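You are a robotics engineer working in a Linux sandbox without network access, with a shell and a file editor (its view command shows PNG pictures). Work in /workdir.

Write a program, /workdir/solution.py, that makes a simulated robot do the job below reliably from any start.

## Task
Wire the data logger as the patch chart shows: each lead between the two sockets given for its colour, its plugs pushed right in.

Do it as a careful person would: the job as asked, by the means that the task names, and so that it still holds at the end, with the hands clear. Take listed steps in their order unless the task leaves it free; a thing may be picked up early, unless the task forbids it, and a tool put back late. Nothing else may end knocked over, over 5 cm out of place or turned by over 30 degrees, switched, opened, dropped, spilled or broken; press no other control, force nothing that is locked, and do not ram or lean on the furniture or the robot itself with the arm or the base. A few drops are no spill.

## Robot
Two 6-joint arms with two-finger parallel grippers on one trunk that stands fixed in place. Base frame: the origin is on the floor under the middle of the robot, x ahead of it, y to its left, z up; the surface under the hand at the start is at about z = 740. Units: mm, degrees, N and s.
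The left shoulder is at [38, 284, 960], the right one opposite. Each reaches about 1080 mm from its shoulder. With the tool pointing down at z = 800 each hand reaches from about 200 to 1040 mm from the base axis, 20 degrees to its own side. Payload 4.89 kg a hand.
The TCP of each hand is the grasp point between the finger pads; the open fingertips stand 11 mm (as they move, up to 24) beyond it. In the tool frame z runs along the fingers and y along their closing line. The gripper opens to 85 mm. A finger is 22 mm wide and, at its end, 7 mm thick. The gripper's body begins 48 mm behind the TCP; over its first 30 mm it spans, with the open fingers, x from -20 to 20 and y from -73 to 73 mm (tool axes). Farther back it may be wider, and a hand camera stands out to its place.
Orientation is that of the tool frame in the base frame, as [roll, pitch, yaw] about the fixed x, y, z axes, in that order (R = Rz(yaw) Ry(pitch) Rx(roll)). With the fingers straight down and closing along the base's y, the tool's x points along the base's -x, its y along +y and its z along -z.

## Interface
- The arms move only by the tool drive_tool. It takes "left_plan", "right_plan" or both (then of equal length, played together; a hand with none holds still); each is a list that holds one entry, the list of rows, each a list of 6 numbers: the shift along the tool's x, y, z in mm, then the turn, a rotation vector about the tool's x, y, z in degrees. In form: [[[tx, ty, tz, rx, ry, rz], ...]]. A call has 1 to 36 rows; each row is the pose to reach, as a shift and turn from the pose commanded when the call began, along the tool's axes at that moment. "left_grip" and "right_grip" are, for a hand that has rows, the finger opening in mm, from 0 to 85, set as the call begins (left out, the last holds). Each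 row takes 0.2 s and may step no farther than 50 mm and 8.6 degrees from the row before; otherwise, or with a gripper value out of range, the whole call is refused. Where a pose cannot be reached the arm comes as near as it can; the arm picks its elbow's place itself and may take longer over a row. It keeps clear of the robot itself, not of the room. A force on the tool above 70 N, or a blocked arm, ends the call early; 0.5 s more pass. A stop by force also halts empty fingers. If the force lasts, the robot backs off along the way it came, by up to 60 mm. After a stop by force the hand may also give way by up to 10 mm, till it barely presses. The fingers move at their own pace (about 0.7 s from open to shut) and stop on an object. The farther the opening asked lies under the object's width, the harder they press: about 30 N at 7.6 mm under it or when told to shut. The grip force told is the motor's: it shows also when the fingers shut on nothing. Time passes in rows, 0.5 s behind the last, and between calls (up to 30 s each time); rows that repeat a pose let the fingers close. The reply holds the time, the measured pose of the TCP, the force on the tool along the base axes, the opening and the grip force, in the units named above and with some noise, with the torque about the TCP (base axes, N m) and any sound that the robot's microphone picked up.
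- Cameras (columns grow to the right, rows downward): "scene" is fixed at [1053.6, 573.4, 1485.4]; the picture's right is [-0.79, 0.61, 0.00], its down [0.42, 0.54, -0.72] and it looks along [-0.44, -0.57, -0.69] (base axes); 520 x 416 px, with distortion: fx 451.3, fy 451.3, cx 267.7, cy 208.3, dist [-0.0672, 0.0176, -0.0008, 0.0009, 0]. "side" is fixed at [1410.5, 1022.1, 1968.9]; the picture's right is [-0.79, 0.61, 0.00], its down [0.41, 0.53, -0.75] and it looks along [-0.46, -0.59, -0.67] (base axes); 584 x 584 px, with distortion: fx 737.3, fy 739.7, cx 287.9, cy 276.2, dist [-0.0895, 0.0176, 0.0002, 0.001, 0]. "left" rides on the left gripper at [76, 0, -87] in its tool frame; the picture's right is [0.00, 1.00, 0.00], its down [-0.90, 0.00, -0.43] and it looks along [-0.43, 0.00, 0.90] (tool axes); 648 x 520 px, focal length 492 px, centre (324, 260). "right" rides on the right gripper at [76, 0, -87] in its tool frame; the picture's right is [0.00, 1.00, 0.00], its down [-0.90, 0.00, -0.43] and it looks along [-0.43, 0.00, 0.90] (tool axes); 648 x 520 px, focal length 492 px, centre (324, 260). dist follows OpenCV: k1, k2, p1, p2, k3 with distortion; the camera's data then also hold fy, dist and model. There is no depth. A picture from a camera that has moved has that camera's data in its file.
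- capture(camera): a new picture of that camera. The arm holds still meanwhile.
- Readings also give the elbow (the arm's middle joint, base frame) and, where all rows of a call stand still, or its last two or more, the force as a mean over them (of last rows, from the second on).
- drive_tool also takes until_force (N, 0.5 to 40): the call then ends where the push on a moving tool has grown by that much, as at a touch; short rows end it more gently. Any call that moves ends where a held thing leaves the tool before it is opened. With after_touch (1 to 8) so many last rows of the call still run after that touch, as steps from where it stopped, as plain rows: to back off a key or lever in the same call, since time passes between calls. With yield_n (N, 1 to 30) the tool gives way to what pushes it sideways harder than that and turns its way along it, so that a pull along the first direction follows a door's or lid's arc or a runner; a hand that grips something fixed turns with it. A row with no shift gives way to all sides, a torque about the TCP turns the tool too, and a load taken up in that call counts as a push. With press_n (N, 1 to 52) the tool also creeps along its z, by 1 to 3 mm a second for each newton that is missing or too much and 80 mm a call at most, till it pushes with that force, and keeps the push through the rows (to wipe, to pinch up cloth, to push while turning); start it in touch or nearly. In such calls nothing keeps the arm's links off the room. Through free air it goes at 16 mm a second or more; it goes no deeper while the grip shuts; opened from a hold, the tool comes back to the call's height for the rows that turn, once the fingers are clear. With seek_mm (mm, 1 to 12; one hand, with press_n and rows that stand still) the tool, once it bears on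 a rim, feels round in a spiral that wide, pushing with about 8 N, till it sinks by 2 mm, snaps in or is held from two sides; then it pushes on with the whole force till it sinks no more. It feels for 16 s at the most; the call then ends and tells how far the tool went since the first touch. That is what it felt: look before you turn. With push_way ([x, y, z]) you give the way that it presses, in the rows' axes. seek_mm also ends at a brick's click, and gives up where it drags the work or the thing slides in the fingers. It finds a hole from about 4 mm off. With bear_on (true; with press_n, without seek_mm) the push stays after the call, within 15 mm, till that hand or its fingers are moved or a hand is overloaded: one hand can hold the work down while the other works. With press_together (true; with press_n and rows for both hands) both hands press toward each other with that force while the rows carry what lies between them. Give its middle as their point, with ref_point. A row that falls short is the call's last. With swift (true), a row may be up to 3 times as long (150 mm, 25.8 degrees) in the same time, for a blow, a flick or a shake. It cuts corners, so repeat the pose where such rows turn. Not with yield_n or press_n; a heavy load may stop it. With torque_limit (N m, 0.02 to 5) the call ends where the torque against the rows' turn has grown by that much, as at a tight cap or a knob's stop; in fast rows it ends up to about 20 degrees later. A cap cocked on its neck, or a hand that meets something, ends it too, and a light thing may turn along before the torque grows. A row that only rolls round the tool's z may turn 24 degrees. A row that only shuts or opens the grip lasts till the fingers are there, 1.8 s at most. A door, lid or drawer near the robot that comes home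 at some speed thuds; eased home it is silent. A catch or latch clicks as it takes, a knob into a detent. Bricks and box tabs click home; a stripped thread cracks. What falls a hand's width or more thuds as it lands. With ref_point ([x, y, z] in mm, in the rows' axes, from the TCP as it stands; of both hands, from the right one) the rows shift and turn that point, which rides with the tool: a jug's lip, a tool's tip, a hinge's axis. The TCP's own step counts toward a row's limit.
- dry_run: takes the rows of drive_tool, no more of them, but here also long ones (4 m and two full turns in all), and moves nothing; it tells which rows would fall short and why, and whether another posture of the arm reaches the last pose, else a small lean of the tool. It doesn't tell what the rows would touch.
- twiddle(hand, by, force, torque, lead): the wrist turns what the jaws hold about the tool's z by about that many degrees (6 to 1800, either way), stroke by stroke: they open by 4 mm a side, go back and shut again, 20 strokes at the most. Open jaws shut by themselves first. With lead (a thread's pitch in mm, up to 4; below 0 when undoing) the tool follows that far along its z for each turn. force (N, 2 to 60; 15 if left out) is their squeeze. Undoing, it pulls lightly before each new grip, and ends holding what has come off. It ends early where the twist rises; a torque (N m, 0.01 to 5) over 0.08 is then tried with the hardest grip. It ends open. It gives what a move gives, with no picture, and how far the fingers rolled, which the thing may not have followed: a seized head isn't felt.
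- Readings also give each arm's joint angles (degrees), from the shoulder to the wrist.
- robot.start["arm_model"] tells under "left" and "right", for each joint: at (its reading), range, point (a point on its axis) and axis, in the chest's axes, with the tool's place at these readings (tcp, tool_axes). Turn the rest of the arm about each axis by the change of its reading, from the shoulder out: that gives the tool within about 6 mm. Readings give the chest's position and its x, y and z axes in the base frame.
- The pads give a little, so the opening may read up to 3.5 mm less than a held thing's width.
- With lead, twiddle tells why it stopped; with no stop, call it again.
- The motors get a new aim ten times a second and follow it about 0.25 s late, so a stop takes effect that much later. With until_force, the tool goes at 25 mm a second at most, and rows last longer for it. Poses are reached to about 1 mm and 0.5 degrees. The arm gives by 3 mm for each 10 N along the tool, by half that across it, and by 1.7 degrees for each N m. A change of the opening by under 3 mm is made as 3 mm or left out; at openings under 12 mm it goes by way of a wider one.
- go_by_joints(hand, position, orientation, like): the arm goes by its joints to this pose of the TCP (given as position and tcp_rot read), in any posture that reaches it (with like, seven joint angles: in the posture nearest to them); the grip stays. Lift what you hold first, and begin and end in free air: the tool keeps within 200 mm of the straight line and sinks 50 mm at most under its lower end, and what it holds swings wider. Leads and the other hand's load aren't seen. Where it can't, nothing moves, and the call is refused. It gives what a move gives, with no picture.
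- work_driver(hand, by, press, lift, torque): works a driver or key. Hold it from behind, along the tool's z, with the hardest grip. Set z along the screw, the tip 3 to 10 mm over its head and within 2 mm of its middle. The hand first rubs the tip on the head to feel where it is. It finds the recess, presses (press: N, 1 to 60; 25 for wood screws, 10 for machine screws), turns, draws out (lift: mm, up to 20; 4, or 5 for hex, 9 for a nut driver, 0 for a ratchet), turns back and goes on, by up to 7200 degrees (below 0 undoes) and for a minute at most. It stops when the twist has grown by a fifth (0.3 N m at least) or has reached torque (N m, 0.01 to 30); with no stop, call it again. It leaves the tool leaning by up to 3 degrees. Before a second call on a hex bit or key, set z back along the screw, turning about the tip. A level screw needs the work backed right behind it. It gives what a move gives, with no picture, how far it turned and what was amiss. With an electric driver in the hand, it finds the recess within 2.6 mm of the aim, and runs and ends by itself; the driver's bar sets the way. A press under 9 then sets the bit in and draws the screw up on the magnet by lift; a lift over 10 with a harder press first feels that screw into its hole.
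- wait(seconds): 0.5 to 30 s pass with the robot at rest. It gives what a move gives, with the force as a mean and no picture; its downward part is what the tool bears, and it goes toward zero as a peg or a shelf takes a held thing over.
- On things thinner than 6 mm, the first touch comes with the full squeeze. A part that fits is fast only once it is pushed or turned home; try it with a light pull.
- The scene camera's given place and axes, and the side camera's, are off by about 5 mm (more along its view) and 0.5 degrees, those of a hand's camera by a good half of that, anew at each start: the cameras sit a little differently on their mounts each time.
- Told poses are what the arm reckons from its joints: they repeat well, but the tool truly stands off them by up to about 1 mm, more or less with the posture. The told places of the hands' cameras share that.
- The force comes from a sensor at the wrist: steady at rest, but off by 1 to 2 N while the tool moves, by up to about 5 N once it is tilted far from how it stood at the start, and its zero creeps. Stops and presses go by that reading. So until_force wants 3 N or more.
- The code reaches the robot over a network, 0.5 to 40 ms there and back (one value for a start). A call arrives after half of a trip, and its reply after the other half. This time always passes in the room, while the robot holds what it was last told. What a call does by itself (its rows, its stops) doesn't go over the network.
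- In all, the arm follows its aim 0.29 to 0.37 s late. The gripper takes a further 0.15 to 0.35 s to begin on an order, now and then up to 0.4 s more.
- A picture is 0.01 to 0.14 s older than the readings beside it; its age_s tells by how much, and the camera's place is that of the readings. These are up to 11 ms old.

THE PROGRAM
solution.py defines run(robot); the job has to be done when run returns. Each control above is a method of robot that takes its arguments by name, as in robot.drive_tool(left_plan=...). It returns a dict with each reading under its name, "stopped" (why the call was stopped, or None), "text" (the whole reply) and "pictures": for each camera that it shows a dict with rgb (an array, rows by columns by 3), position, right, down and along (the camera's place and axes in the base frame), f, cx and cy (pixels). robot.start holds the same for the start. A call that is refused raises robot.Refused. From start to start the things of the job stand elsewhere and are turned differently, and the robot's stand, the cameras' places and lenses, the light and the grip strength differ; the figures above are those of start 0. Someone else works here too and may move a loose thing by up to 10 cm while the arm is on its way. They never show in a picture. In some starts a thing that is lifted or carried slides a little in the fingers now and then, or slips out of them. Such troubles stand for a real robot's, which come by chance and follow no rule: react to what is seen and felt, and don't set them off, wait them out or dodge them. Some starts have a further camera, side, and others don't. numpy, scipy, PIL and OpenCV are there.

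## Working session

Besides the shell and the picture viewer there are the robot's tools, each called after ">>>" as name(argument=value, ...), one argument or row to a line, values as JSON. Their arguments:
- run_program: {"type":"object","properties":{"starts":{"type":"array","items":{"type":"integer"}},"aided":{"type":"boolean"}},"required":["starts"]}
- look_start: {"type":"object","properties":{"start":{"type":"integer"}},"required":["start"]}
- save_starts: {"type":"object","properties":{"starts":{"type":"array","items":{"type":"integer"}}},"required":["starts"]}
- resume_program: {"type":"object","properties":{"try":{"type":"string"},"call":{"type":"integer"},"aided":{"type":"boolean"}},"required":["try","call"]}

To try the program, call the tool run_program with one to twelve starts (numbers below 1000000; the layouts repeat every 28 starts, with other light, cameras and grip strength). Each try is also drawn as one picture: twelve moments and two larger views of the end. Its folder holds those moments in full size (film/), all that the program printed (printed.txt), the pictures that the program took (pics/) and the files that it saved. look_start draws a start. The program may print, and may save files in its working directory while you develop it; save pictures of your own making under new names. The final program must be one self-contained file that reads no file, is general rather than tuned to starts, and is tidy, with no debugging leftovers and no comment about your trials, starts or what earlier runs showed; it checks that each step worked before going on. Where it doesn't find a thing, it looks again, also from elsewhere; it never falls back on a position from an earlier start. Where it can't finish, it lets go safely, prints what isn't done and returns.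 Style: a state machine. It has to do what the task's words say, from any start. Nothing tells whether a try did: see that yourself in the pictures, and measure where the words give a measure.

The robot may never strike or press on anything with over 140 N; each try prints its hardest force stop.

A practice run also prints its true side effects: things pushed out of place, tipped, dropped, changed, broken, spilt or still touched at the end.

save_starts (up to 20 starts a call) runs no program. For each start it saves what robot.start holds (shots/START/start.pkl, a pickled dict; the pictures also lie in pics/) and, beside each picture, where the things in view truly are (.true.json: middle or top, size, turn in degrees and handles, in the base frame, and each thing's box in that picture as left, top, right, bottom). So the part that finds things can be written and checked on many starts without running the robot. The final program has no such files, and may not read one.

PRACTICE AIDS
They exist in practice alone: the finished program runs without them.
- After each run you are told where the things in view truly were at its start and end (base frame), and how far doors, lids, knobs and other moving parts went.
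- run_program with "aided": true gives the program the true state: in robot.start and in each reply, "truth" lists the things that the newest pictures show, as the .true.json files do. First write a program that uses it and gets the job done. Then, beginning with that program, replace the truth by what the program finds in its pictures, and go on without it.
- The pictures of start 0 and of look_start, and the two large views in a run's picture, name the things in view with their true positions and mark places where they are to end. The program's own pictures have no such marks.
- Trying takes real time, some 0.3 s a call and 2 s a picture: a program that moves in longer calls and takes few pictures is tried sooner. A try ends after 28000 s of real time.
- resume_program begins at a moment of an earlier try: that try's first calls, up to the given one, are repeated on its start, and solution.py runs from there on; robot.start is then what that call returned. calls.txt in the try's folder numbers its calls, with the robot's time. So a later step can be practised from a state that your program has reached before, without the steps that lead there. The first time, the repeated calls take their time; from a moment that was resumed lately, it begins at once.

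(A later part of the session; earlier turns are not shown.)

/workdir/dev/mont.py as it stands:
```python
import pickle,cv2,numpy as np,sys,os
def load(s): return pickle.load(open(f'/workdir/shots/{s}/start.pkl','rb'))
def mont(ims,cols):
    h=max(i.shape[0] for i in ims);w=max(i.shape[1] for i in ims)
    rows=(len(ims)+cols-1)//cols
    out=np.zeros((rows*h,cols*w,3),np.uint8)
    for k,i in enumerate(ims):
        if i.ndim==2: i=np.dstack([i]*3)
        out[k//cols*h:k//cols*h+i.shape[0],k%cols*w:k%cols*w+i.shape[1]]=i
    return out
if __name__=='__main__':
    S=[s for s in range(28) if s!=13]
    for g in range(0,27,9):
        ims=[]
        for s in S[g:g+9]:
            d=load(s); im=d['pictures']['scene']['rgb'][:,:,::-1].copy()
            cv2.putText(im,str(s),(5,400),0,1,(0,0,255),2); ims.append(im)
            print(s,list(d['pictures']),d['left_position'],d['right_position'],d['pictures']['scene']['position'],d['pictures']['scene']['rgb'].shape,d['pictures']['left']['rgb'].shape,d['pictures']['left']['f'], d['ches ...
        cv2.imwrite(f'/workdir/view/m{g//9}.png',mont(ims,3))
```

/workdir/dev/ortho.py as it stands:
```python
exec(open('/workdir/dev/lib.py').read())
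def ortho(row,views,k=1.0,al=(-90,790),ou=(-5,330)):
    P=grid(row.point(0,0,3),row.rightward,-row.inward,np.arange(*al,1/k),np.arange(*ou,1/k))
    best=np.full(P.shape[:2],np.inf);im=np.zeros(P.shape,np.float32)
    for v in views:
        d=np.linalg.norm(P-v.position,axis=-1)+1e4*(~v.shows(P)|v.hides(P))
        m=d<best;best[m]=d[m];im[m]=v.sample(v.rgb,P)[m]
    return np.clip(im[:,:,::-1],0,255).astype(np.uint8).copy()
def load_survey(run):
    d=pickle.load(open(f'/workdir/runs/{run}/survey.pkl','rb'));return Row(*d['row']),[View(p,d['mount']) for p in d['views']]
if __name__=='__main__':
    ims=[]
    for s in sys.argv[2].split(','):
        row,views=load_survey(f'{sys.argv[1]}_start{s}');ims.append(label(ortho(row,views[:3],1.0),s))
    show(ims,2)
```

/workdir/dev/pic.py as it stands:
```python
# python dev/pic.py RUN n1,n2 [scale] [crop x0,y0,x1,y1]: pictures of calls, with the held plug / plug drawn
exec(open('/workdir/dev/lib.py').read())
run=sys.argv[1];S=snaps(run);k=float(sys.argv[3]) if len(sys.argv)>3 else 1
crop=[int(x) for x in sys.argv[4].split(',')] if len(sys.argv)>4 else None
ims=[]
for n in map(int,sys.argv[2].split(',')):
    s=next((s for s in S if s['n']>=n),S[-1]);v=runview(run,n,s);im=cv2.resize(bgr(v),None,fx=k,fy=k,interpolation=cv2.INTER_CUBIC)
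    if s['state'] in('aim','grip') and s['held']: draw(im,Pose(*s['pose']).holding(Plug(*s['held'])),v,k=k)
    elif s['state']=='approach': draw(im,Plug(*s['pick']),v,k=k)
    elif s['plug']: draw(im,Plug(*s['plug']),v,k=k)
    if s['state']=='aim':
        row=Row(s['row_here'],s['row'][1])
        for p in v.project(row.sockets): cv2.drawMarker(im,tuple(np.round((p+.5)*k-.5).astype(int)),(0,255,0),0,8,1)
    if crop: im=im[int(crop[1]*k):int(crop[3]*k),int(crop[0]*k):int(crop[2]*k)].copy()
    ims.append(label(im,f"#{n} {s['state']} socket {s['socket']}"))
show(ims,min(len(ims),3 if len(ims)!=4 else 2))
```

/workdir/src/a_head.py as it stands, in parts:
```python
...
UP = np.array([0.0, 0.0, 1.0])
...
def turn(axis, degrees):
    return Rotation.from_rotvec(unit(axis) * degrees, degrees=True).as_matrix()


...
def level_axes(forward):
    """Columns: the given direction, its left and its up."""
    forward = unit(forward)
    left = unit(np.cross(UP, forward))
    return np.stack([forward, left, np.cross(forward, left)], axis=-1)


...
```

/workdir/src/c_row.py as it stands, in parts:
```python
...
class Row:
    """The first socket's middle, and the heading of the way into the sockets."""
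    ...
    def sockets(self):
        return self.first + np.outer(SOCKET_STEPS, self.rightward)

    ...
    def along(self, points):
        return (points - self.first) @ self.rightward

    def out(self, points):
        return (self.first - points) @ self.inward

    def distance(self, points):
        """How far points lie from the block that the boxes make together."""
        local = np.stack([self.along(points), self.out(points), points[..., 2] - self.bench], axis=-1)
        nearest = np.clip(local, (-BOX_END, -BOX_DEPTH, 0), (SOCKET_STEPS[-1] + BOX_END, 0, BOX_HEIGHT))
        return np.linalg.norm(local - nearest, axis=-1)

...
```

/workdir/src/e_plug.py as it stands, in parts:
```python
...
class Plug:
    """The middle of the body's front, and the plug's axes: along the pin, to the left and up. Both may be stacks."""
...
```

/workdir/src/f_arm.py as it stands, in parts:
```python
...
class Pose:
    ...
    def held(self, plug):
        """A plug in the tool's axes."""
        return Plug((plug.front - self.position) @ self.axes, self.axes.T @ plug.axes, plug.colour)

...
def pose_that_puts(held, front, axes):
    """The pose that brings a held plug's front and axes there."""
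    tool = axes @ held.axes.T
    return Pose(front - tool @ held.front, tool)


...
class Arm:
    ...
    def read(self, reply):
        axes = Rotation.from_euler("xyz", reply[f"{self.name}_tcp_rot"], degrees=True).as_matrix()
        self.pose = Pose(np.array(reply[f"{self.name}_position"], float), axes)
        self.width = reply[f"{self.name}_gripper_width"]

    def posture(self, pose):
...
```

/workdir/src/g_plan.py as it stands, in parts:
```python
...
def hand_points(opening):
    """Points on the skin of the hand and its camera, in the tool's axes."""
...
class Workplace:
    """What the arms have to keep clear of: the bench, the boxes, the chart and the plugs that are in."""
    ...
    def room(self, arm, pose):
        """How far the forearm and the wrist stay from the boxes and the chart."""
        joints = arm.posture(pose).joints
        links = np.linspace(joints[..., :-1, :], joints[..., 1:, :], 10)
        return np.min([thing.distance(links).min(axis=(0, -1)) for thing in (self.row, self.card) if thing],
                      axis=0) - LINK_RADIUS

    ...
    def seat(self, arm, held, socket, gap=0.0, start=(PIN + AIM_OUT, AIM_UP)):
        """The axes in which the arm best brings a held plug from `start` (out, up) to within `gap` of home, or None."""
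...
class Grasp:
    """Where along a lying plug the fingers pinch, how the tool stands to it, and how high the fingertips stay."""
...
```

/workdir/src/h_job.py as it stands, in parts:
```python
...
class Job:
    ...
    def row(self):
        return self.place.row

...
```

View /workdir/view/a.png

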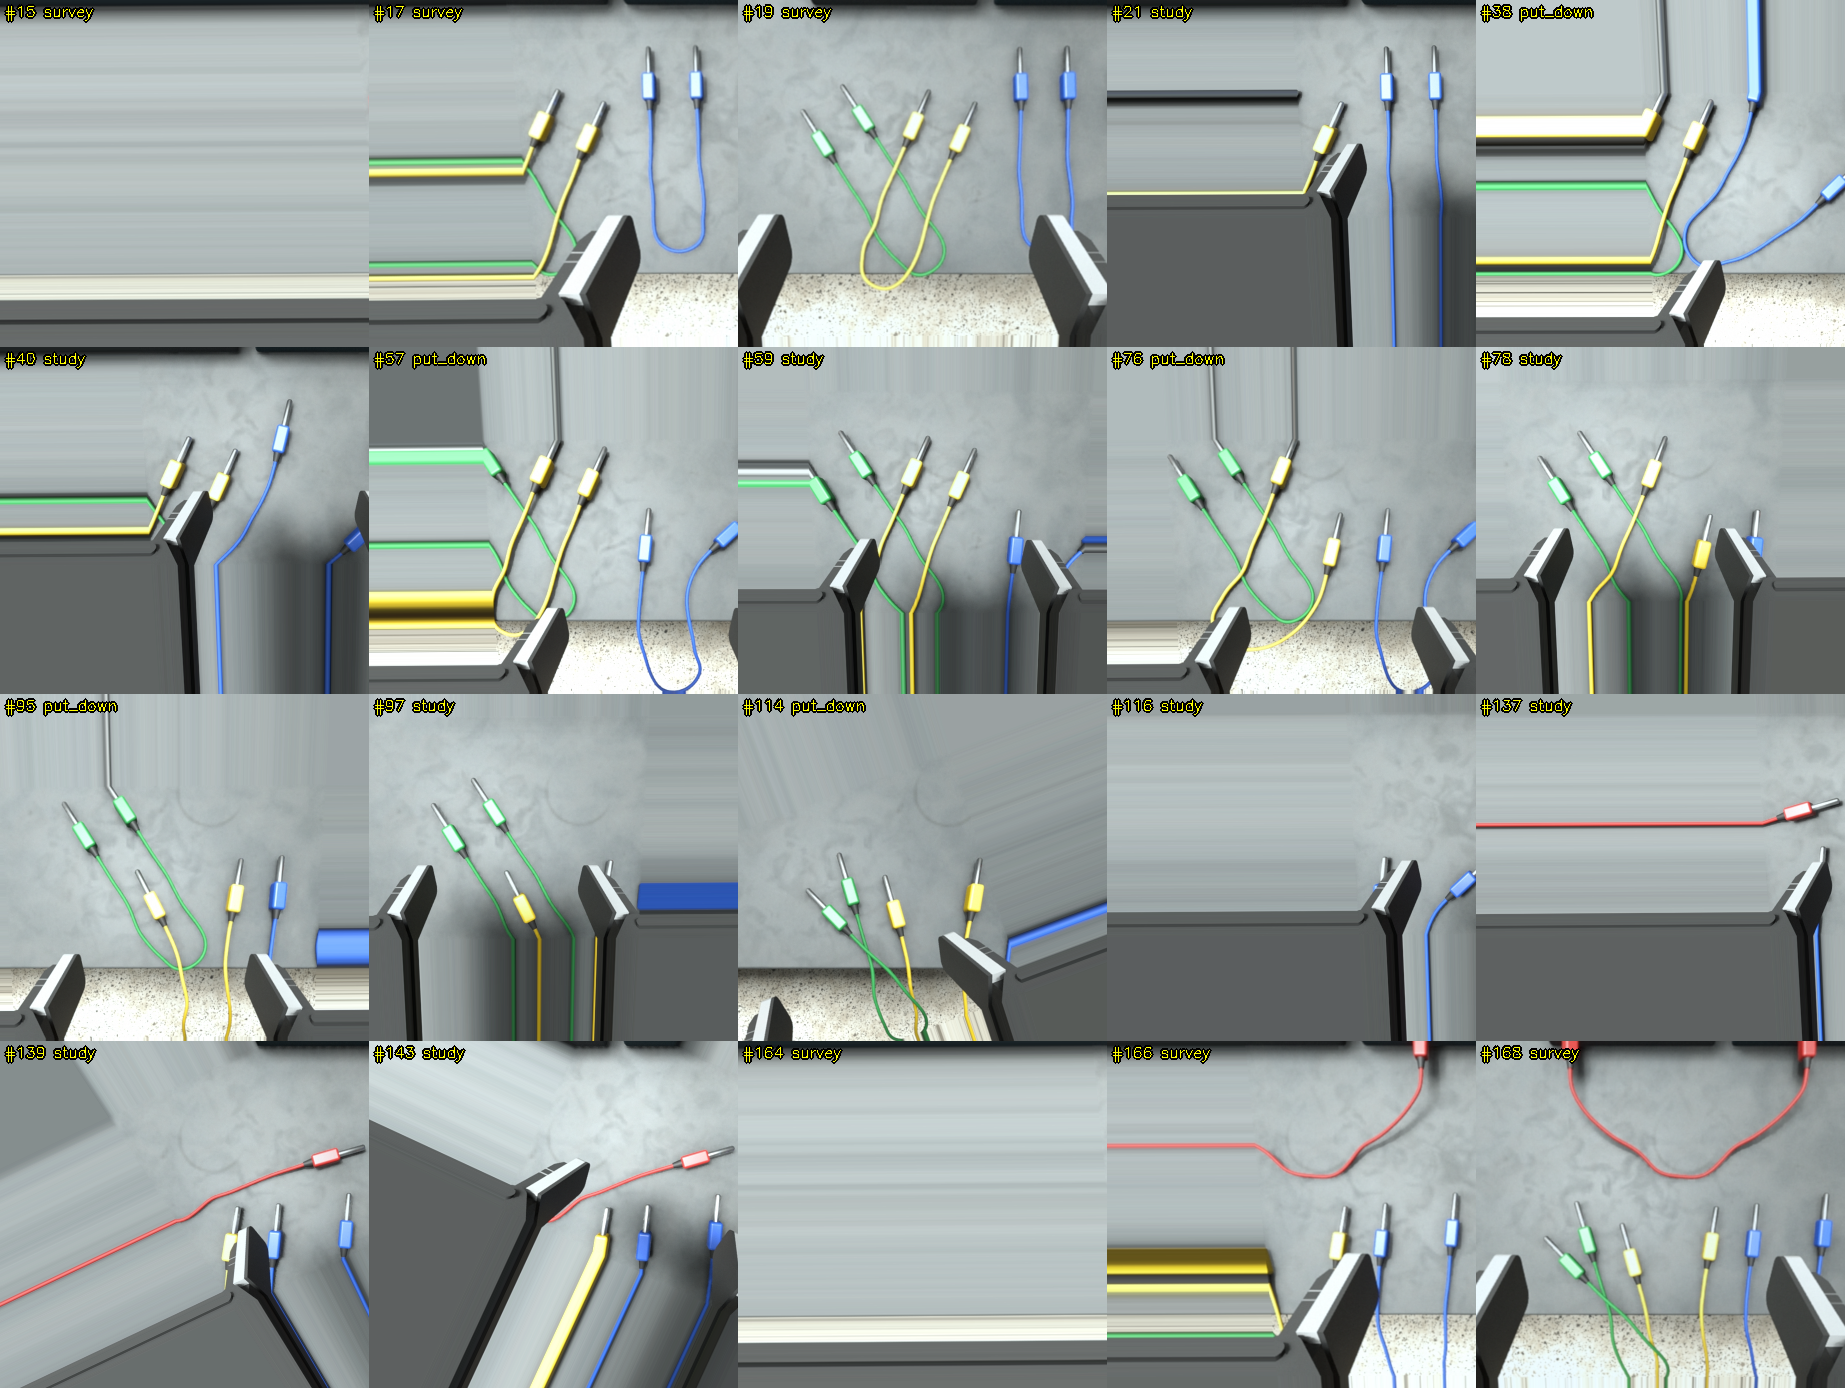

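```bash
cd /workdir && sed -i 's/best=np.full(P.shape\[:2\],np.inf)/best=np.full(P.shape[:2],5e3)/' dev/ortho.py && cat > /tmp/t.py <<'EOF'
exec(open('/workdir/dev/lib.py').read())
rows={}
for f in sorted(glob.glob('/workdir/runs/01[036]_start*/snap.pkl')):
    S=pickle.load(open(f,'rb'));r=S[-1]['row'];rows.setdefault((round(r[0][0]/10)*10,round(r[0][1]/10)*10),[]).append((f.split('start')[1].split('/')[0],r))
for k,v in rows.items(): print(k,sorted({int(a) for a,_ in v}),v[0][1])
class R: start=pickle.load(open('/workdir/shots/4/start.pkl','rb'))
print([pickle.load(open(f,'rb'))['chest position'] for f in sorted(glob.glob('/workdir/shots/*/start.pkl'))][:30])
arms=Arm(R,'left'),Arm(R,'right')
plug=Plug(np.zeros(3),np.eye(3))
for k,v in rows.items():
    place=Workplace(Row(*v[0][1]))
    for socket,seated in ((0,set()),(0,{1,2,3}),(1,set()),(2,{1,3}),(13,{11,12})):
        place.seated=seated;out=[]
        for arm in arms:
            for pitch in (15,22,30,40,50):
                ax=place.seat(arm,Grasp(-21,pitch).held(plug),socket)
                if ax is not None:
                    pose=pose_that_puts(Grasp(-21,pitch).held(plug),place.row.sockets[socket],ax)
                    out.append(f"{arm.name[0]}{pitch}:{np.degrees(np.arcsin(ax[2,1])):.0f}/{arm.posture(pose).spare:.0f}")
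        print(k,socket,seated,*out)
EOF
python /tmp/t.py
```

```text
(980, -90) [0, 1, 2, 3, 5, 9, 11, 15, 17, 18] (array([978.39, -87.07, 772.06]), np.float64(-89.93507152863431))
(1030, -190) [4, 7, 20] (array([1027.87, -188.4 ,  772.7 ]), np.float64(-90.05012660399846))
(980, -40) [6, 10, 12, 14, 16] (array([977.81, -39.2 , 772.58]), np.float64(-90.0793281570948))
(980, 10) [8, 19] (array([978.33,  12.62, 771.55]), np.float64(-89.9570146775734))
[[-0.0, -0.0, 960.0], [-0.1, -0.1, 960.1], [-0.2, 0.1, 960.1], [-0.0, -0.0, 959.9], [-0.0, 0.0, 960.0], [-0.0, -0.1, 959.9], [0.1, 0.2, 960.0], [-0.0, 0.0, 960.0], [-0.1, 0.1, 960.1], [-0.1, 0.0, 959.8], [0.1, 0.1, 959.9], [-0.2, -0.1, 959.9], [0.0, -0.0, 960.0], [-0.0, -0.1, 959.9], [0.1, -0.0, 959.9], [0.1, 0.0, 960.2], [-0.1, -0.2, 960.1], [0.2, -0.0, 960.0], [-0.2, 0.1, 960.0], [-0.0, -0.2, 959.9], [-0.1, -0.1, 960.1], [0.1, -0.1, 960.0], [0.1, -0.1, 960.2], [0.1, 0.1, 960.1], [0.0, 0.1, 960.0], [-0.2, -0.0, 960.0], [0.1, 0.2, 960.0]]
(980, -90) 0 set() l15:36/29 l22:34/31 l30:32/30 l40:30/26 l50:20/3 r15:42/47 r22:46/36
(980, -90) 0 {1, 2, 3} l15:34/25 l22:34/31 l30:32/30 l40:30/26 l50:20/3
(980, -90) 1 set() l15:22/31 l22:18/28 l30:16/30 l40:14/31 l50:12/28 r15:32/64 r22:38/62 r30:40/44
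(980, -90) 2 {1, 3} l15:10/29 l22:8/33 l30:4/31 l40:0/31 l50:0/41 r15:20/66 r22:24/63 r30:32/64
(980, -90) 13 {11, 12} l15:0/413 l22:0/436 l30:0/461 l40:0/486 l50:0/502 r15:0/406 r22:0/381 r30:0/351 r40:0/313 r50:0/276
(1030, -190) 0 set() r15:42/43 r22:42/29
(1030, -190) 0 {1, 2, 3}
(1030, -190) 1 set() r15:30/56 r22:36/57 r30:40/46
(1030, -190) 2 {1, 3} l22:34/9 l30:34/15 l40:28/7 l50:30/4 r15:18/57 r22:22/58 r30:28/59 r40:34/47
(1030, -190) 13 {11, 12} l15:0/300 l22:0/323 l30:0/347 l40:0/371 l50:0/385 r15:0/450 r22:0/429 r30:0/405 r40:0/373 r50:0/340
(980, -40) 0 set() l15:26/27 l22:24/28 l30:22/27 l40:22/29 l50:22/24
(980, -40) 0 {1, 2, 3} l15:26/27 l22:24/28 l30:22/27 l40:22/29 l50:22/24
(980, -40) 1 set() l15:14/27 l22:12/29 l30:10/31 l40:8/32 l50:6/31 r15:42/61 r22:42/43
(980, -40) 2 {1, 3} l15:4/28 l22:2/31 l30:0/36 l40:0/48 l50:0/57 r15:28/66 r22:34/64
(980, -40) 13 {11, 12} l15:0/453 l22:0/476 l30:0/500 l40:0/526 l50:-6/532 r15:0/364 r22:0/338 r30:0/307 r40:0/268 r50:0/230
(980, 10) 0 set() l15:20/29 l22:18/29 l30:16/27 l40:16/30 l50:16/28
(980, 10) 0 {1, 2, 3} l15:20/29 l22:18/29 l30:16/27 l40:16/30 l50:16/28
(980, 10) 1 set() l15:10/32 l22:8/33 l30:4/27 l40:2/29 l50:0/30
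(980, 10) 2 {1, 3} l15:0/32 l22:0/42 l30:0/52 l40:0/63 l50:0/71 r15:34/52
(980, 10) 13 {11, 12} l15:0/493 l22:0/514 l30:0/538 l40:-6/546 l50:-12/550 r15:0/320 r22:0/293 r30:0/261 r40:0/222 r50:0/183
```

```bash
cd /workdir && cat > /tmp/t.py <<'EOF'
exec(open('/workdir/dev/lib.py').read())
class R: start=pickle.load(open('/workdir/shots/4/start.pkl','rb'))
arms=Arm(R,'left'),Arm(R,'right')
plug=Plug(np.zeros(3),np.eye(3))
place=Workplace(Row(np.array([1028.,-188,772]),-90.));row=place.row
for arm in arms:
  for pitch in (0,8,15,22,30,40):
    held=Grasp(-21,pitch).held(plug);print(arm.name,pitch,end=': ')
    for roll in (20,28,32,36,40,44,50):
        ax=level_axes(row.inward)@turn([1,0,0],roll)
        sp=[];rm=[];
        for out,h in ((0,0),(33,0),(45,8)):
            pose=pose_that_puts(held,row.sockets[0]-out*row.inward+h*UP,ax);sp.append(arm.posture(pose).spare);rm.append(place.room(arm,pose))
        pose=pose_that_puts(held,row.sockets[0],ax);cl=[]
        for op in (14,21):
            pts=pose.place(hand_points(op));al,out=row.along(pts),row.out(pts)
            d=np.hypot(al-42,pts[:,2]-772)-np.where(out<32,9,4.5);cl.append(d[out<44].min())
        print(f"{roll}:s{min(sp):.0f} r{min(rm):.0f} c{cl[0]:.0f}/{cl[1]:.0f} b{row.distance(pts).min():.0f}",end=' | ')
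    print()
EOF
python /tmp/t.py; grep -n "left_joint\|right_joint" runs/016_start4/calls.txt | head -2; cut -c1-170 runs/016_start4/trace.txt | uniq | head -40
```

```text
left 0: 20:s-137 r120 c10/7 b4 | 28:s-113 r95 c7/4 b1 | 32:s-104 r81 c5/2 b1 | 36:s-95 r67 c3/0 b1 | 40:s-88 r51 c1/-1 b1 | 44:s-82 r36 c-1/-4 b1 | 50:s-76 r12 c-4/-7 b0 | 
left 8: 20:s-119 r128 c10/7 b9 | 28:s-96 r104 c7/4 b9 | 32:s-86 r92 c6/2 b9 | 36:s-78 r79 c4/0 b9 | 40:s-71 r66 c2/-2 b9 | 44:s-65 r52 c-0/-3 b9 | 50:s-60 r33 c-4/-7 b0 | 
left 15: 20:s-106 r135 c10/7 b10 | 28:s-84 r115 c7/4 b10 | 32:s-74 r104 c6/2 b10 | 36:s-66 r92 c4/0 b10 | 40:s-59 r81 c2/-2 b10 | 44:s-54 r70 c-0/-4 b10 | 50:s-49 r55 c-4/-7 b10 | 
left 22: 20:s-96 r142 c10/7 b7 | 28:s-75 r124 c7/4 b7 | 32:s-67 r115 c6/2 b7 | 36:s-59 r105 c4/0 b7 | 40:s-53 r96 c2/-2 b7 | 44:s-48 r87 c-0/-3 b7 | 50:s-43 r76 c-4/-7 b7 | 
left 30: 20:s-88 r151 c10/7 b5 | 28:s-69 r137 c7/4 b5 | 32:s-61 r129 c6/2 b5 | 36:s-55 r122 c4/0 b5 | 40:s-49 r115 c2/-2 b5 | 44:s-45 r108 c0/-3 b5 | 50:s-41 r100 c-3/-7 b5 | 
left 40: 20:s-83 r164 c10/7 b5 | 28:s-68 r154 c7/4 b5 | 32:s-61 r149 c6/2 b5 | 36:s-56 r144 c4/1 b5 | 40:s-51 r139 c2/-1 b5 | 44:s-48 r135 c0/-3 b5 | 50:s-45 r129 c-3/-7 b5 | 
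right 0: 20:s-8 r107 c10/7 b4 | 28:s19 r79 c7/4 b1 | 32:s30 r64 c5/2 b1 | 36:s40 r48 c3/0 b1 | 40:s49 r32 c1/-1 b1 | 44:s56 r14 c-1/-4 b1 | 50:s63 r-13 c-4/-7 b0 | 
right 8: 20:s-20 r108 c10/7 b9 | 28:s7 r80 c7/4 b9 | 32:s18 r65 c6/2 b9 | 36:s28 r49 c4/0 b9 | 40:s37 r33 c2/-2 b9 | 44:s44 r15 c-0/-3 b9 | 50:s51 r-12 c-4/-7 b0 | 
right 15: 20:s-32 r104 c10/7 b10 | 28:s-6 r79 c7/4 b10 | 32:s5 r64 c6/2 b10 | 36:s15 r48 c4/0 b10 | 40:s23 r31 c2/-2 b10 | 44:s30 r14 c-0/-4 b10 | 50:s37 r-13 c-4/-7 b10 | 
right 22: 20:s-45 r99 c10/7 b7 | 28:s-19 r75 c7/4 b7 | 32:s-9 r60 c6/2 b7 | 36:s1 r44 c4/0 b7 | 40:s9 r28 c2/-2 b7 | 44:s15 r10 c-0/-3 b7 | 50:s21 r-17 c-4/-7 b7 | 
right 30: 20:s-61 r91 c10/7 b5 | 28:s-37 r67 c7/4 b5 | 32:s-27 r53 c6/2 b5 | 36:s-18 r37 c4/0 b5 | 40:s-11 r21 c2/-2 b5 | 44:s-5 r4 c0/-3 b5 | 50:s0 r-22 c-3/-7 b5 | 
right 40: 20:s-84 r81 c10/7 b5 | 28:s-62 r58 c7/4 b5 | 32:s-53 r45 c6/2 b5 | 36:s-45 r31 c4/1 b5 | 40:s-38 r17 c2/-1 b5 | 44:s-33 r2 c0/-3 b5 | 50:s-28 r-21 c-3/-7 b5 | 
find read surv 
#19 6~ blue(254,53,25): stud rest l(-21,30,0,0,1.3)>(249,235,35) appr grip 14.0 lift shif put_ 
#38 4~ yellow(154,64,-3): stud rest l(-21,30,0,0,1.3)>(161,212,0) appr grip 14.0 lift shif put_ 
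#57 4~ yellow(240,169,-56): stud rest l(16,8,0,0,1.3)>(263,130,0) appr grip 6.5 lift shif put_ 
#76 4~ yellow(263,127,-26): stud rest l(-21,30,15,0,1.3)>(162,212,0) appr grip 14.0 lift shif put_ 
#95 1~ yellow(101,64,14): stud rest l(-21,50,15,0,1.3)>(117,213,15) appr grip 14.0 lift shif put_ 
#114 7~ green(57,94,-6): stud rest l(-21,50,30,0,1.3)>(60,235,35) appr grip 14.0 lift shif put_ 
#133 2~ green(13,160,-7): stud rest l(-21,50,45,0,1.3)>(137,131,15) appr grip 14.0 lift shif put_ 
#152 7~ green(143,149,-16): stud rest l(-21,30,15,0,1.3)>(62,235,35) appr grip 14.0 lift shif put_ 
#171 5 red(348,115,7): stud l(-21,30,0,0,1.3) appr grip 14.0 lift draw land red(224,100,0) carr aim ente push chec -0.1 surv 
#210 0 red(220,49,-20): stud l(-21,22,0,0,1.3) appr grip 14.0 lift carr aim ente push chec 8.4 rese push chec -0.2 surv 
#261 4 yellow(186,197,5): stud l(-21,30,0,0,1.3) appr grip 14.0 lift draw land yellow(272,100,0) carr aim ente push chec -0.0 surv 
#299 1 yellow(277,96,-79): stud l(-21,22,-15,0,1.3) appr grip 14.0 lift carr aim ente push chec -0.8 surv 
#334 2 green(64,231,22): stud l(-21,30,0,0,1.3) appr grip 14.0 lift carr aim ente push chec -0.1 
#356 7 green(93,205,23): stud l(-21,30,0,0,1.3) appr grip 14.0 lift carr aim ente push chec -0.1 surv 
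#382 6 blue(286,210,95): stud rest l(-25,40,-45,0,5.0)>(333,105,-35) appr grip 14.8 lift shif put_ 
#401 6 blue(327,99,10): stud l(-21,30,0,0,1.3) appr grip 14.0 lift draw land blue(168,190,0) carr aim ente push chec -0.2 surv 
#442 3 blue(167,191,69): stud l(-21,30,-15,0,1.3) appr grip 14.0 lift carr aim ente push chec 0.1 surv 
#467 12~ orange(536,66,-0): stud sear 
#471 12~ orange(536,66,0): stud rest l(-21,30,0,0,5.0)>(535,212,0) appr grip 14.0 lift shif put_ 
#490 12~ orange(581,182,-30): stud rest l(-21,30,0,0,5.0)>(566,230,0) appr grip 14.0 lift shif put_ 
#509 8~ orange(484,66,0): stud rest l(-21,30,0,0,5.0)>(489,212,0) appr grip 14.0 lift shif put_ 
#528 11~ purple(451,111,-9): stud rest l(-21,30,0,0,1.3)>(446,212,0) appr grip 14.0 lift shif put_ 
#547 10~ purple(403,117,-30): stud rest l(-21,30,0,0,1.3)>(391,212,0) appr grip 14.0 lift shif put_ 
#566 9 grey(663,51,-29): stud l(-21,30,0,0,1.3) appr grip 14.0 lift carr aim ente push chec -0.3 
#589 13 grey(711,77,-32): stud l(-21,30,0,0,1.3) appr grip 14.0 lift carr aim ente push chec -0.2 surv 
#614 12 orange(578,228,-27): stud l(-21,30,15,0,1.3) appr grip 14.0 lift carr aim ente push chec -0.1 
#635 8 orange(489,212,-1): stud l(-21,22,-30,0,5.0) appr grip 14.0 lift carr aim ente push chec 21.8 rese push chec 20.6 rese push chec 19.4 rese push chec 18.9 rese push
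#698 11 purple(464,204,-18): stud l(-21,30,0,0,1.3) appr grip 14.0 lift carr aim ente push chec -0.2 
#720 10 purple(392,211,-1): stud 
#722 10 purple(340,140,66): stud l(-21,30,-15,0,1.3) appr grip 14.0 lift carr aim ente push chec -0.3 insp fini
```

```bash
cd /workdir && cut -c1-170 runs/016_start0/trace.txt | uniq | head -50; grep -n -i "overload\|force on the tool\|blocked" runs/016_start0/log.txt | cut -c1-260 | head; tail -5 runs/016_start7/log.txt | cut -c1-250
```

```text
find read surv 
#19 6~ blue(263,75,-15): stud rest l(-21,30,0,0,1.3)>(247,212,0) appr grip 14.1 lift shif put_ 
#38 3~ blue(213,62,-14): stud rest l(-21,30,0,0,1.3)>(204,212,0) appr grip 14.1 lift shif put_ 
#57 4~ yellow(151,156,-19): stud rest l(-21,30,0,0,1.3)>(150,213,-15) appr grip 14.1 lift shif put_ 
#76 1~ yellow(100,160,-12): stud rest l(-21,30,0,0,1.3)>(94,230,0) appr grip 14.1 lift shif put_ 
#95 7~ green(56,122,4): stud rest l(-21,30,0,0,1.3)>(54,212,0) appr grip 14.1 lift shif put_ 
#114 0 red(315,73,-14): stud l(-21,30,0,0,1.3) appr grip 14.1 lift draw land red(184,100,0) carr aim ente push chec -0.5 surv 
#157 5 red(171,112,-57): stud l(-21,30,15,0,1.3) appr grip 14.1 lift carr aim ente push chec -0.1 surv 
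#184 1 yellow(86,252,-6): stud l(-21,30,0,0,1.3) appr grip 14.1 lift draw land yellow(224,100,0) carr aim ente push chec -0.2 surv sear sear 
#245 7~ green(26,152,74): stud rest l(-12,30,-15,0,1.3)>(12,247,65) appr grip 14.1 lift shif put_ 
#264 4 yellow(190,101,124): stud sear sear 
#290 2 green(11,247,72): stud l(-21,30,-15,0,1.3) appr grip 14.4 lift draw land green(248,100,0) carr aim ente push chec -0.1 surv 
#332 4~ yellow(202,48,-67): stud rest l(-21,8,0,0,1.3)>(159,212,0) appr grip 14.1 lift shif put_ 
#351 7 green(236,122,-65): stud l(-21,30,0,0,1.3) appr grip 14.1 lift carr aim ente push chec -0.3 surv 
#380 4~ yellow(237,57,29): stud rest l(-25,15,15,0,1.3)>(155,212,0) appr grip 14.1 lift shif put_ sear 
#404 4~ yellow(242,93,12): stud rest l(-21,30,0,0,1.3)>(152,212,0) appr grip 14.4 lift shif put_ 
#425 6 blue(272,199,-12): stud rest l(-21,40,15,0,1.3)>(138,212,0) appr 
#432 4~ yellow(218,187,149): stud 
#436 4~ yellow(238,107,-0): stud rest l(-12,30,0,0,5.0)>(157,212,0) appr grip 14.4 lift shif put_ sear 
#472 6 blue(272,199,-11): stud l(-21,30,0,0,1.3) appr grip 14.1 lift carr aim ente push chec -0.3 
#495 3 blue(207,209,-9): stud 
#497 3 blue(136,164,76): stud l(-21,22,-15,0,1.3) appr grip 14.8 lift carr aim ente push chec -0.2 surv 
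#525 12~ orange(551,163,-21): stud rest l(-21,30,-15,0,1.3)>(547,231,-15) appr grip 14.4 lift shif put_ 
#544 8~ orange(502,144,-21): stud rest l(-21,30,15,0,1.3)>(491,212,0) appr grip 14.1 lift shif put_ 
#563 11~ purple(458,48,-1): stud rest l(-21,30,0,0,1.3)>(449,212,0) appr grip 14.1 lift shif put_ 
#582 10~ purple(405,47,-0): stud rest l(-21,30,0,0,1.3)>(394,212,0) appr grip 14.1 lift shif put_ 
#601 9 grey(606,154,-12): stud l(-21,30,0,0,1.3) appr grip 14.1 lift carr aim ente push chec -0.1 
#622 13 grey(660,165,-16): stud 
#624 13 grey(649,255,-83): stud l(-21,30,0,0,1.3) appr grip 14.1 lift carr aim ente push chec -0.0 surv 
#653 12 orange(563,228,-28): stud l(-21,30,15,0,1.3) appr grip 14.1 lift draw land orange(328,100,0) carr aim ente push chec -0.3 surv 
#694 11~ purple(488,187,-6): stud rest l(-60,8,0,0,0.2)>(511,235,-35) appr grip 3.2 lift shif put_ 
#712 8 orange(389,177,77): stud rest l(16,8,-20,0,1.3)>(427,131,15) appr grip 6.5 lift shif put_ 
#731 8 orange(425,126,42): stud l(-21,30,0,0,1.3) appr grip 14.1 lift carr aim ente push chec -0.2 surv 
#760 11 purple(501,243,-15): stud l(-21,30,0,0,1.3) appr grip 14.1 lift draw land purple(456,190,0) carr aim ente push chec -0.3 surv 
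#800 10 purple(424,197,73): stud l(-21,30,-15,0,1.3) appr grip 14.1 lift carr aim ente push chec -0.1 surv 
#827 4 yellow(163,145,92): stud rest l(-21,22,-155,0,1.3)>(192,212,0) appr grip 14.1 lift shif put_ 
#847 4 yellow(184,195,31): stud l(-21,30,0,0,1.3) appr grip 14.1 lift carr aim ente push chec -0.6 insp rese push chec 16.1 rese push chec -0.3 insp rese push chec -0.6 i
645:   #401 t956.0 l rows10 {'left_grip': 85.0} [731.8, 36.3, 841.4] f [5.5, -12.6, -8.6] w 76.4 0.0 stops so far: 1, the hardest at 81 N stopped in row 6 (left hand): the force on the tool passed its limit at 81 N (the readings are from after the stop)
685:   #424 t997.1 l rows8 {'left_grip': 85.0} [764.1, 53.1, 844.2] f [3.6, -16.3, -9.0] w 54.3 0.0 stops so far: 2, the hardest at 83 N stopped in row 6 (left hand): the force on the tool passed its limit at 83 N (the readings are from after the stop)
691:   #426 t1000.2 l rows7 {'left_grip': 85.0} [750.4, 68.4, 839.6] f [9.4, -20.5, -9.3] w 52.8 0.1 stops so far: 3, the hardest at 83 N stopped in row 4 (left hand): the force on the tool passed its limit at 79 N (the readings are from after the stop)
694:   #428 t1003.6 l rows7 {'left_grip': 85.0} [760.2, 62.1, 855.4] f [-3.2, -19.1, -12.6] w 49.2 0.1 stops so far: 4, the hardest at 103 N stopped in row 4 (left hand): the force on the tool passed its limit at 103 N (the readings are from after the stop)
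743:   #457 t1062.4 l rows9 {'left_grip': 85.0} [765.3, 57.7, 844.2] f [2.0, -16.3, -9.2] w 60.8 0.0 stops so far: 5, the hardest at 103 N stopped in row 6 (left hand): the force on the tool passed its limit at 78 N (the readings are from after the stop)
   #624 t1441.8 l rows5 {'until_force': 14.0} [819.3, 40.9, 773.8] f [-0.9, -1.7, -0.6] w 14.1 36.4
[put_down] t=1441.8
   #625 t1443.1 l rows3 {'until_force': 6} [819.9, 41.7, 767.4] f [-0.6, -1.8, -0.5] w 14.1 36.8
   #626 t1444.9 l rows4 {'left_grip': 30.0} [820.0, 41.8, 767.5] f [-0.52, -1.73, -0.37] w 30.1 0.0
   #627 t1448.4 l rows10 {'until_force': 10} [819.6, 25.3, 830.1] f [-0.8, -1.4, -0.6] w 30.1 0.1
```

```bash
cd /workdir && awk '/#635 /,/#672 /' runs/016_start4/log.txt | cut -c1-220; python dev/pic.py 016_start4 637,643,650,657 1.4
```

```text
   #635 capture
   seen gap -0.1  [-0.2 -0.3  0. ]
[choose] t=1389.8
=== socket 8 orange seat
[study] t=1389.8
   #636 t1392.6 l rows10 {'left_grip': 85.0} [540.2, 106.5, 862.0] f [0.98, -0.66, 0.47] w 85.2 0.1
   #637 capture
   left Grasp(along=-21, pitch=22, yaw=-30, roll=0, lift=5.0) direct True crossings [] orange(477,173,73) rest orange(477,173,73) 
[approach] t=1392.6
   #638 t1397.4 l rows10 {'left_grip': 31.799999999999997} [518.4, 3.2, 835.7] f [1.4, -0.6, 0.9] w 31.5 0.0
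   #639 capture
   [550.8 -14.6 747.3] 
[grip] t=1397.4
   #640 t1398.7 l rows2  [522.7, 0.9, 810.9] f [1.1, -1.1, 0.4] w 31.5 0.0
   #641 t1401.3 l rows10 {'until_force': 6} [527.6, -4.9, 770.9] f [1.2, -0.7, 1.1] w 31.5 0.3
   #642 t1403.3 l rows4 {'left_grip': 0.0} [527.6, -5.0, 773.5] f [0.71, -0.05, 4.38] w 14.0 39.6
   #643 capture
   held [16.2  0.5 35.8] [52.   1.3 24. ]  rowshift [-0.2 -0.3  0. ]
[lift] t=1403.3
   #644 t1404.6 l rows2 {'until_force': 14.0} [527.6, -5.0, 773.5] f [1.4, -1.2, 3.1] w 14.0 39.8
   #645 t1406.6 l rows5 {'until_force': 14.0} [527.9, -5.2, 802.8] f [1.0, -0.9, -0.2] w 14.0 39.7
[carry] t=1406.6
   #646 t1410.4 l rows9 {'until_force': 14.0} [527.8, -56.8, 853.1] f [1.0, -1.1, -0.3] w 14.0 39.4
   #647 t1416.7 l rows15 {'until_force': 14.0} [657.5, -93.1, 843.1] f [0.3, -0.8, 0.2] w 14.0 39.2
   #648 t1418.4 l rows4 {'until_force': 14.0} [658.0, -93.7, 820.8] f [1.1, -0.9, 0.3] w 14.0 39.5
[aim] t=1418.4
   #649 capture
   held [15.2  0.1 37.7] [50.7  0.1 26.7]  rowshift [-0.  -0.2  0.1]
[enter] t=1418.4
   #650 t1421.1 l rows8 {'until_force': 10} [657.5, -124.2, 799.5] f [0.9, -0.5, 0.3] w 14.0 39.4
   #651 t1422.4 l rows8 {'until_force': 9} [658.0, -127.3, 799.5] f [1.3, 0.7, -0.4] w 14.0 39.7 stopped in row 4 (left hand): TOUCH
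   #652 t1423.5 l rows2  [657.8, -126.3, 800.0] f [1.3, -0.8, 0.2] w 14.0 40.1
   #653 t1436.0 l rows2 {'press_n': 14, 'seek_mm': 6} [658.9, -137.7, 802.6] f [0.57, 6.91, 0.11] w 14.0 39.8 the left tool went since the first touch: [1.0, -10.4, 3.1] stopped in row 2 (left hand): it sank and bears ag
   gap 20.7
[push] t=1436.0
   #654 t1439.1 l rows12 {'until_force': 36} [659.2, -157.8, 802.5] f [-5.1, 32.6, 1.3] w 14.0 40.2
      SHORT by 11.7 mm 1.9 deg
   #655 t1440.1 l rows2  [659.2, -157.9, 802.4] f [0.9, 0.9, -2.7] w 14.0 40.1
   #656 t1442.2 l rows7  [659.6, -161.6, 802.5] f [-4.7, 32.5, 0.2] w 14.0 39.8
      SHORT by 11.3 mm 2.0 deg
   #657 t1443.2 l rows2  [659.5, -161.6, 802.5] f [1.3, 1.2, -2.9] w 14.0 40.0
   #658 t1445.5 l rows8  [659.8, -166.1, 802.5] f [-6.8, 39.6, 1.2] w 14.0 40.1
      SHORT by 14.5 mm 2.4 deg
   #659 t1446.5 l rows2  [659.7, -166.1, 802.5] f [1.0, 1.1, -3.4] w 14.0 39.7
   gap -4.7
[check] t=1446.5
   #660 t1448.4 l rows4 {'left_grip': 21.0} [659.7, -166.3, 803.4] f [1.09, -0.31, -0.97] w 20.8 0.1
   #661 t1451.5 l rows9 {'until_force': 10} [660.5, -131.0, 848.2] f [1.3, -1.1, -0.1] w 20.8 0.1
   #662 capture
   seen gap 21.8  [0. 0. 0.]
[reseat] t=1451.5
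   #663 t1453.4 l rows5 {'left_grip': 21.0} [657.5, -96.1, 849.7] f [1.0, -0.8, 1.1] w 20.8 0.1
   #664 t1457.0 l rows15 {'until_force': 8} [657.6, -112.9, 786.8] f [1.1, -0.6, 1.1] w 20.8 0.3
   #665 t1458.9 l rows4 {'left_grip': 0.0} [657.6, -112.9, 786.9] f [1.24, -0.49, 0.74] w 3.2 35.4
[push] t=1458.9
   #666 t1460.8 l rows12 {'until_force': 36} [658.3, -115.5, 789.3] f [0.9, 0.5, 3.5] w 3.2 35.8 stopped in row 7 (left hand): TOUCH
   #667 t1461.9 l rows2  [658.3, -115.5, 789.2] f [0.43, 0.89, 3.71] w 3.2 36.8
   gap 19.7
[check] t=1461.9
   #668 t1463.8 l rows4 {'left_grip': 21.0} [658.3, -115.3, 788.3] f [1.12, -0.65, 1.29] w 20.8 0.1
   #669 t1466.9 l rows9 {'until_force': 10} [658.4, -81.2, 832.3] f [1.2, -1.3, -0.1] w 20.8 0.0
   #670 capture
   seen gap 20.6  [ 0.2 -0.2  0. ]
[reseat] t=1466.9
   #671 t1468.6 l rows4 {'left_grip': 21.0} [658.3, -97.7, 849.9] f [1.2, -0.5, 0.5] w 20.8 0.1
   #672 t1472.2 l rows15 {'until_force': 8} [657.6, -113.9, 787.1] f [1.7, -0.5, 0.9] w 20.8 0.0
```

View /workdir/view/a.png

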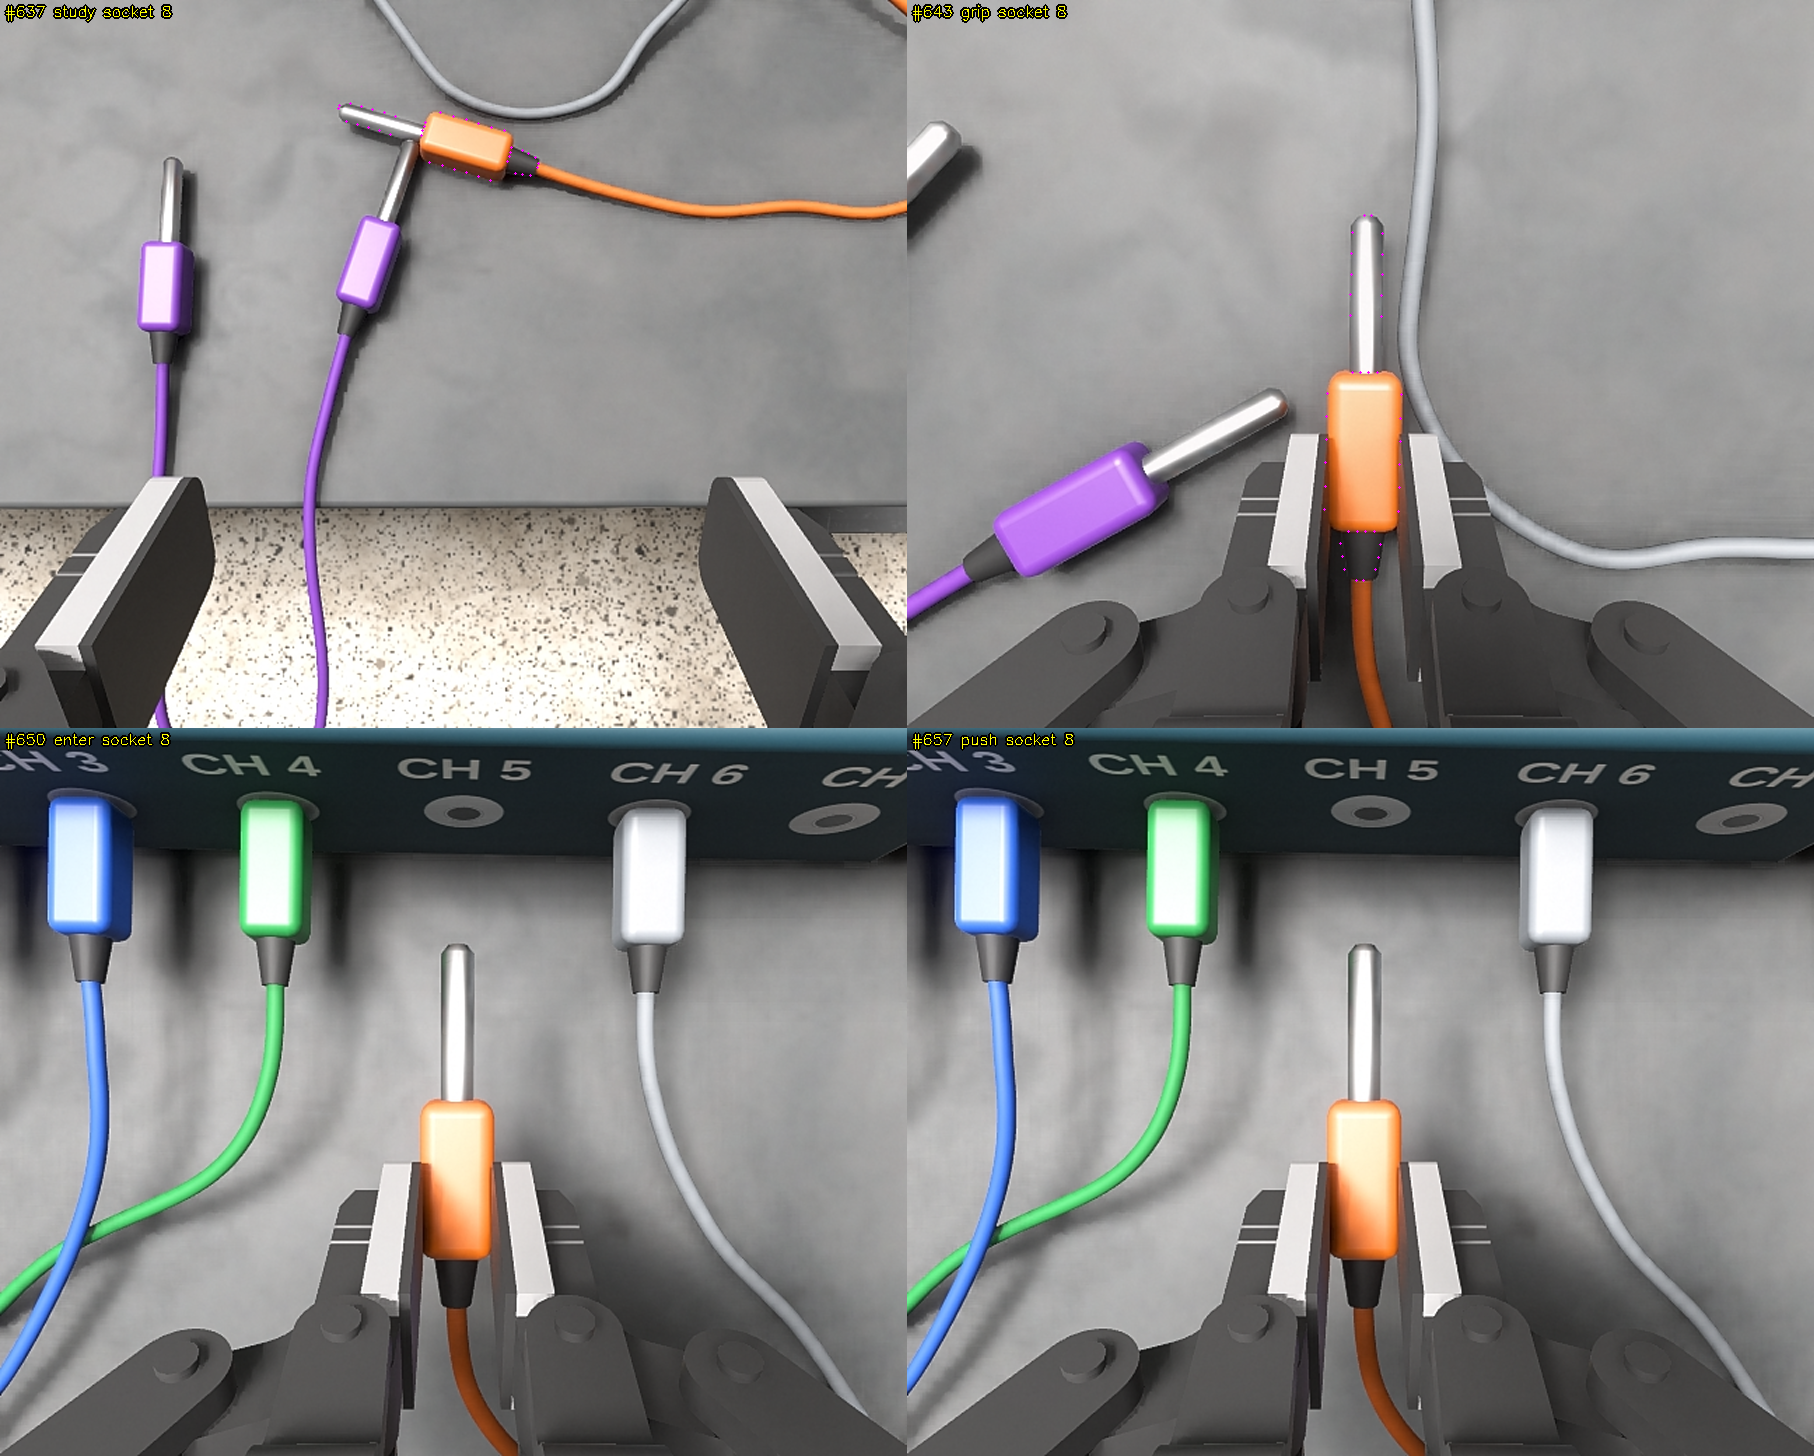

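```bash
cd /workdir && python dev/pic.py 016_start4 662,670,678,698 1.4; awk '/#672 /,/#700 /' runs/016_start4/log.txt | grep -E "push|gap|snap|grip" | cut -c1-200 | head -30
```

```text
   #673 t1474.3 l rows4 {'left_grip': 0.0} [657.8, -113.6, 788.3] f [1.24, 0.42, 2.35] w 2.8 35.6
[push] t=1474.3
   gap 19.5
   #676 t1479.6 l rows4 {'left_grip': 21.0} [658.7, -115.4, 789.7] f [1.34, -1.04, 0.68] w 20.8 0.0
   seen gap 19.4  [ 0.1 -0.1 -0. ]
   #679 t1484.4 l rows4 {'left_grip': 21.0} [658.1, -98.8, 849.8] f [1.1, -0.8, 0.8] w 20.8 0.0
   #681 t1489.9 l rows4 {'left_grip': 0.0} [658.0, -114.3, 788.4] f [0.56, 1.15, 3.49] w 3.5 35.6
[push] t=1489.9
   gap 18.9
   #684 t1494.9 l rows4 {'left_grip': 21.0} [657.9, -117.3, 789.3] f [1.56, -0.67, 0.69] w 20.8 0.0
   seen gap 18.9  [ 0.  -0.3  0.1]
   #687 t1499.7 l rows4 {'left_grip': 21.0} [657.2, -99.7, 850.1] f [1.2, -0.8, 0.8] w 20.8 0.0
   #689 t1505.2 l rows4 {'left_grip': 0.0} [658.6, -115.3, 789.2] f [0.47, 0.51, 3.62] w 3.2 35.2
[push] t=1505.2
   gap 17.9
   #692 t1510.7 l rows4 {'left_grip': 21.0} [659.2, -117.4, 790.4] f [0.92, -0.39, 0.83] w 20.8 0.0
   seen gap 18.4  [ 0.3 -0.2  0. ]
   #695 t1517.0 l rows11 {'left_grip': 85.0} [467.1, 53.3, 1021.5] f [0.9, -0.71, 0.4] w 85.2 0.2
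   #697 t1520.8 l rows10 {'left_grip': 85.0} [707.8, 54.1, 1022.6] f [1.37, -0.86, 0.39] w 85.2 0.0
   #699 t1524.4 l rows9 {'left_grip': 85.0} [575.6, 96.1, 863.7] f [1.45, -0.79, 0.44] w 85.2 0.1
```

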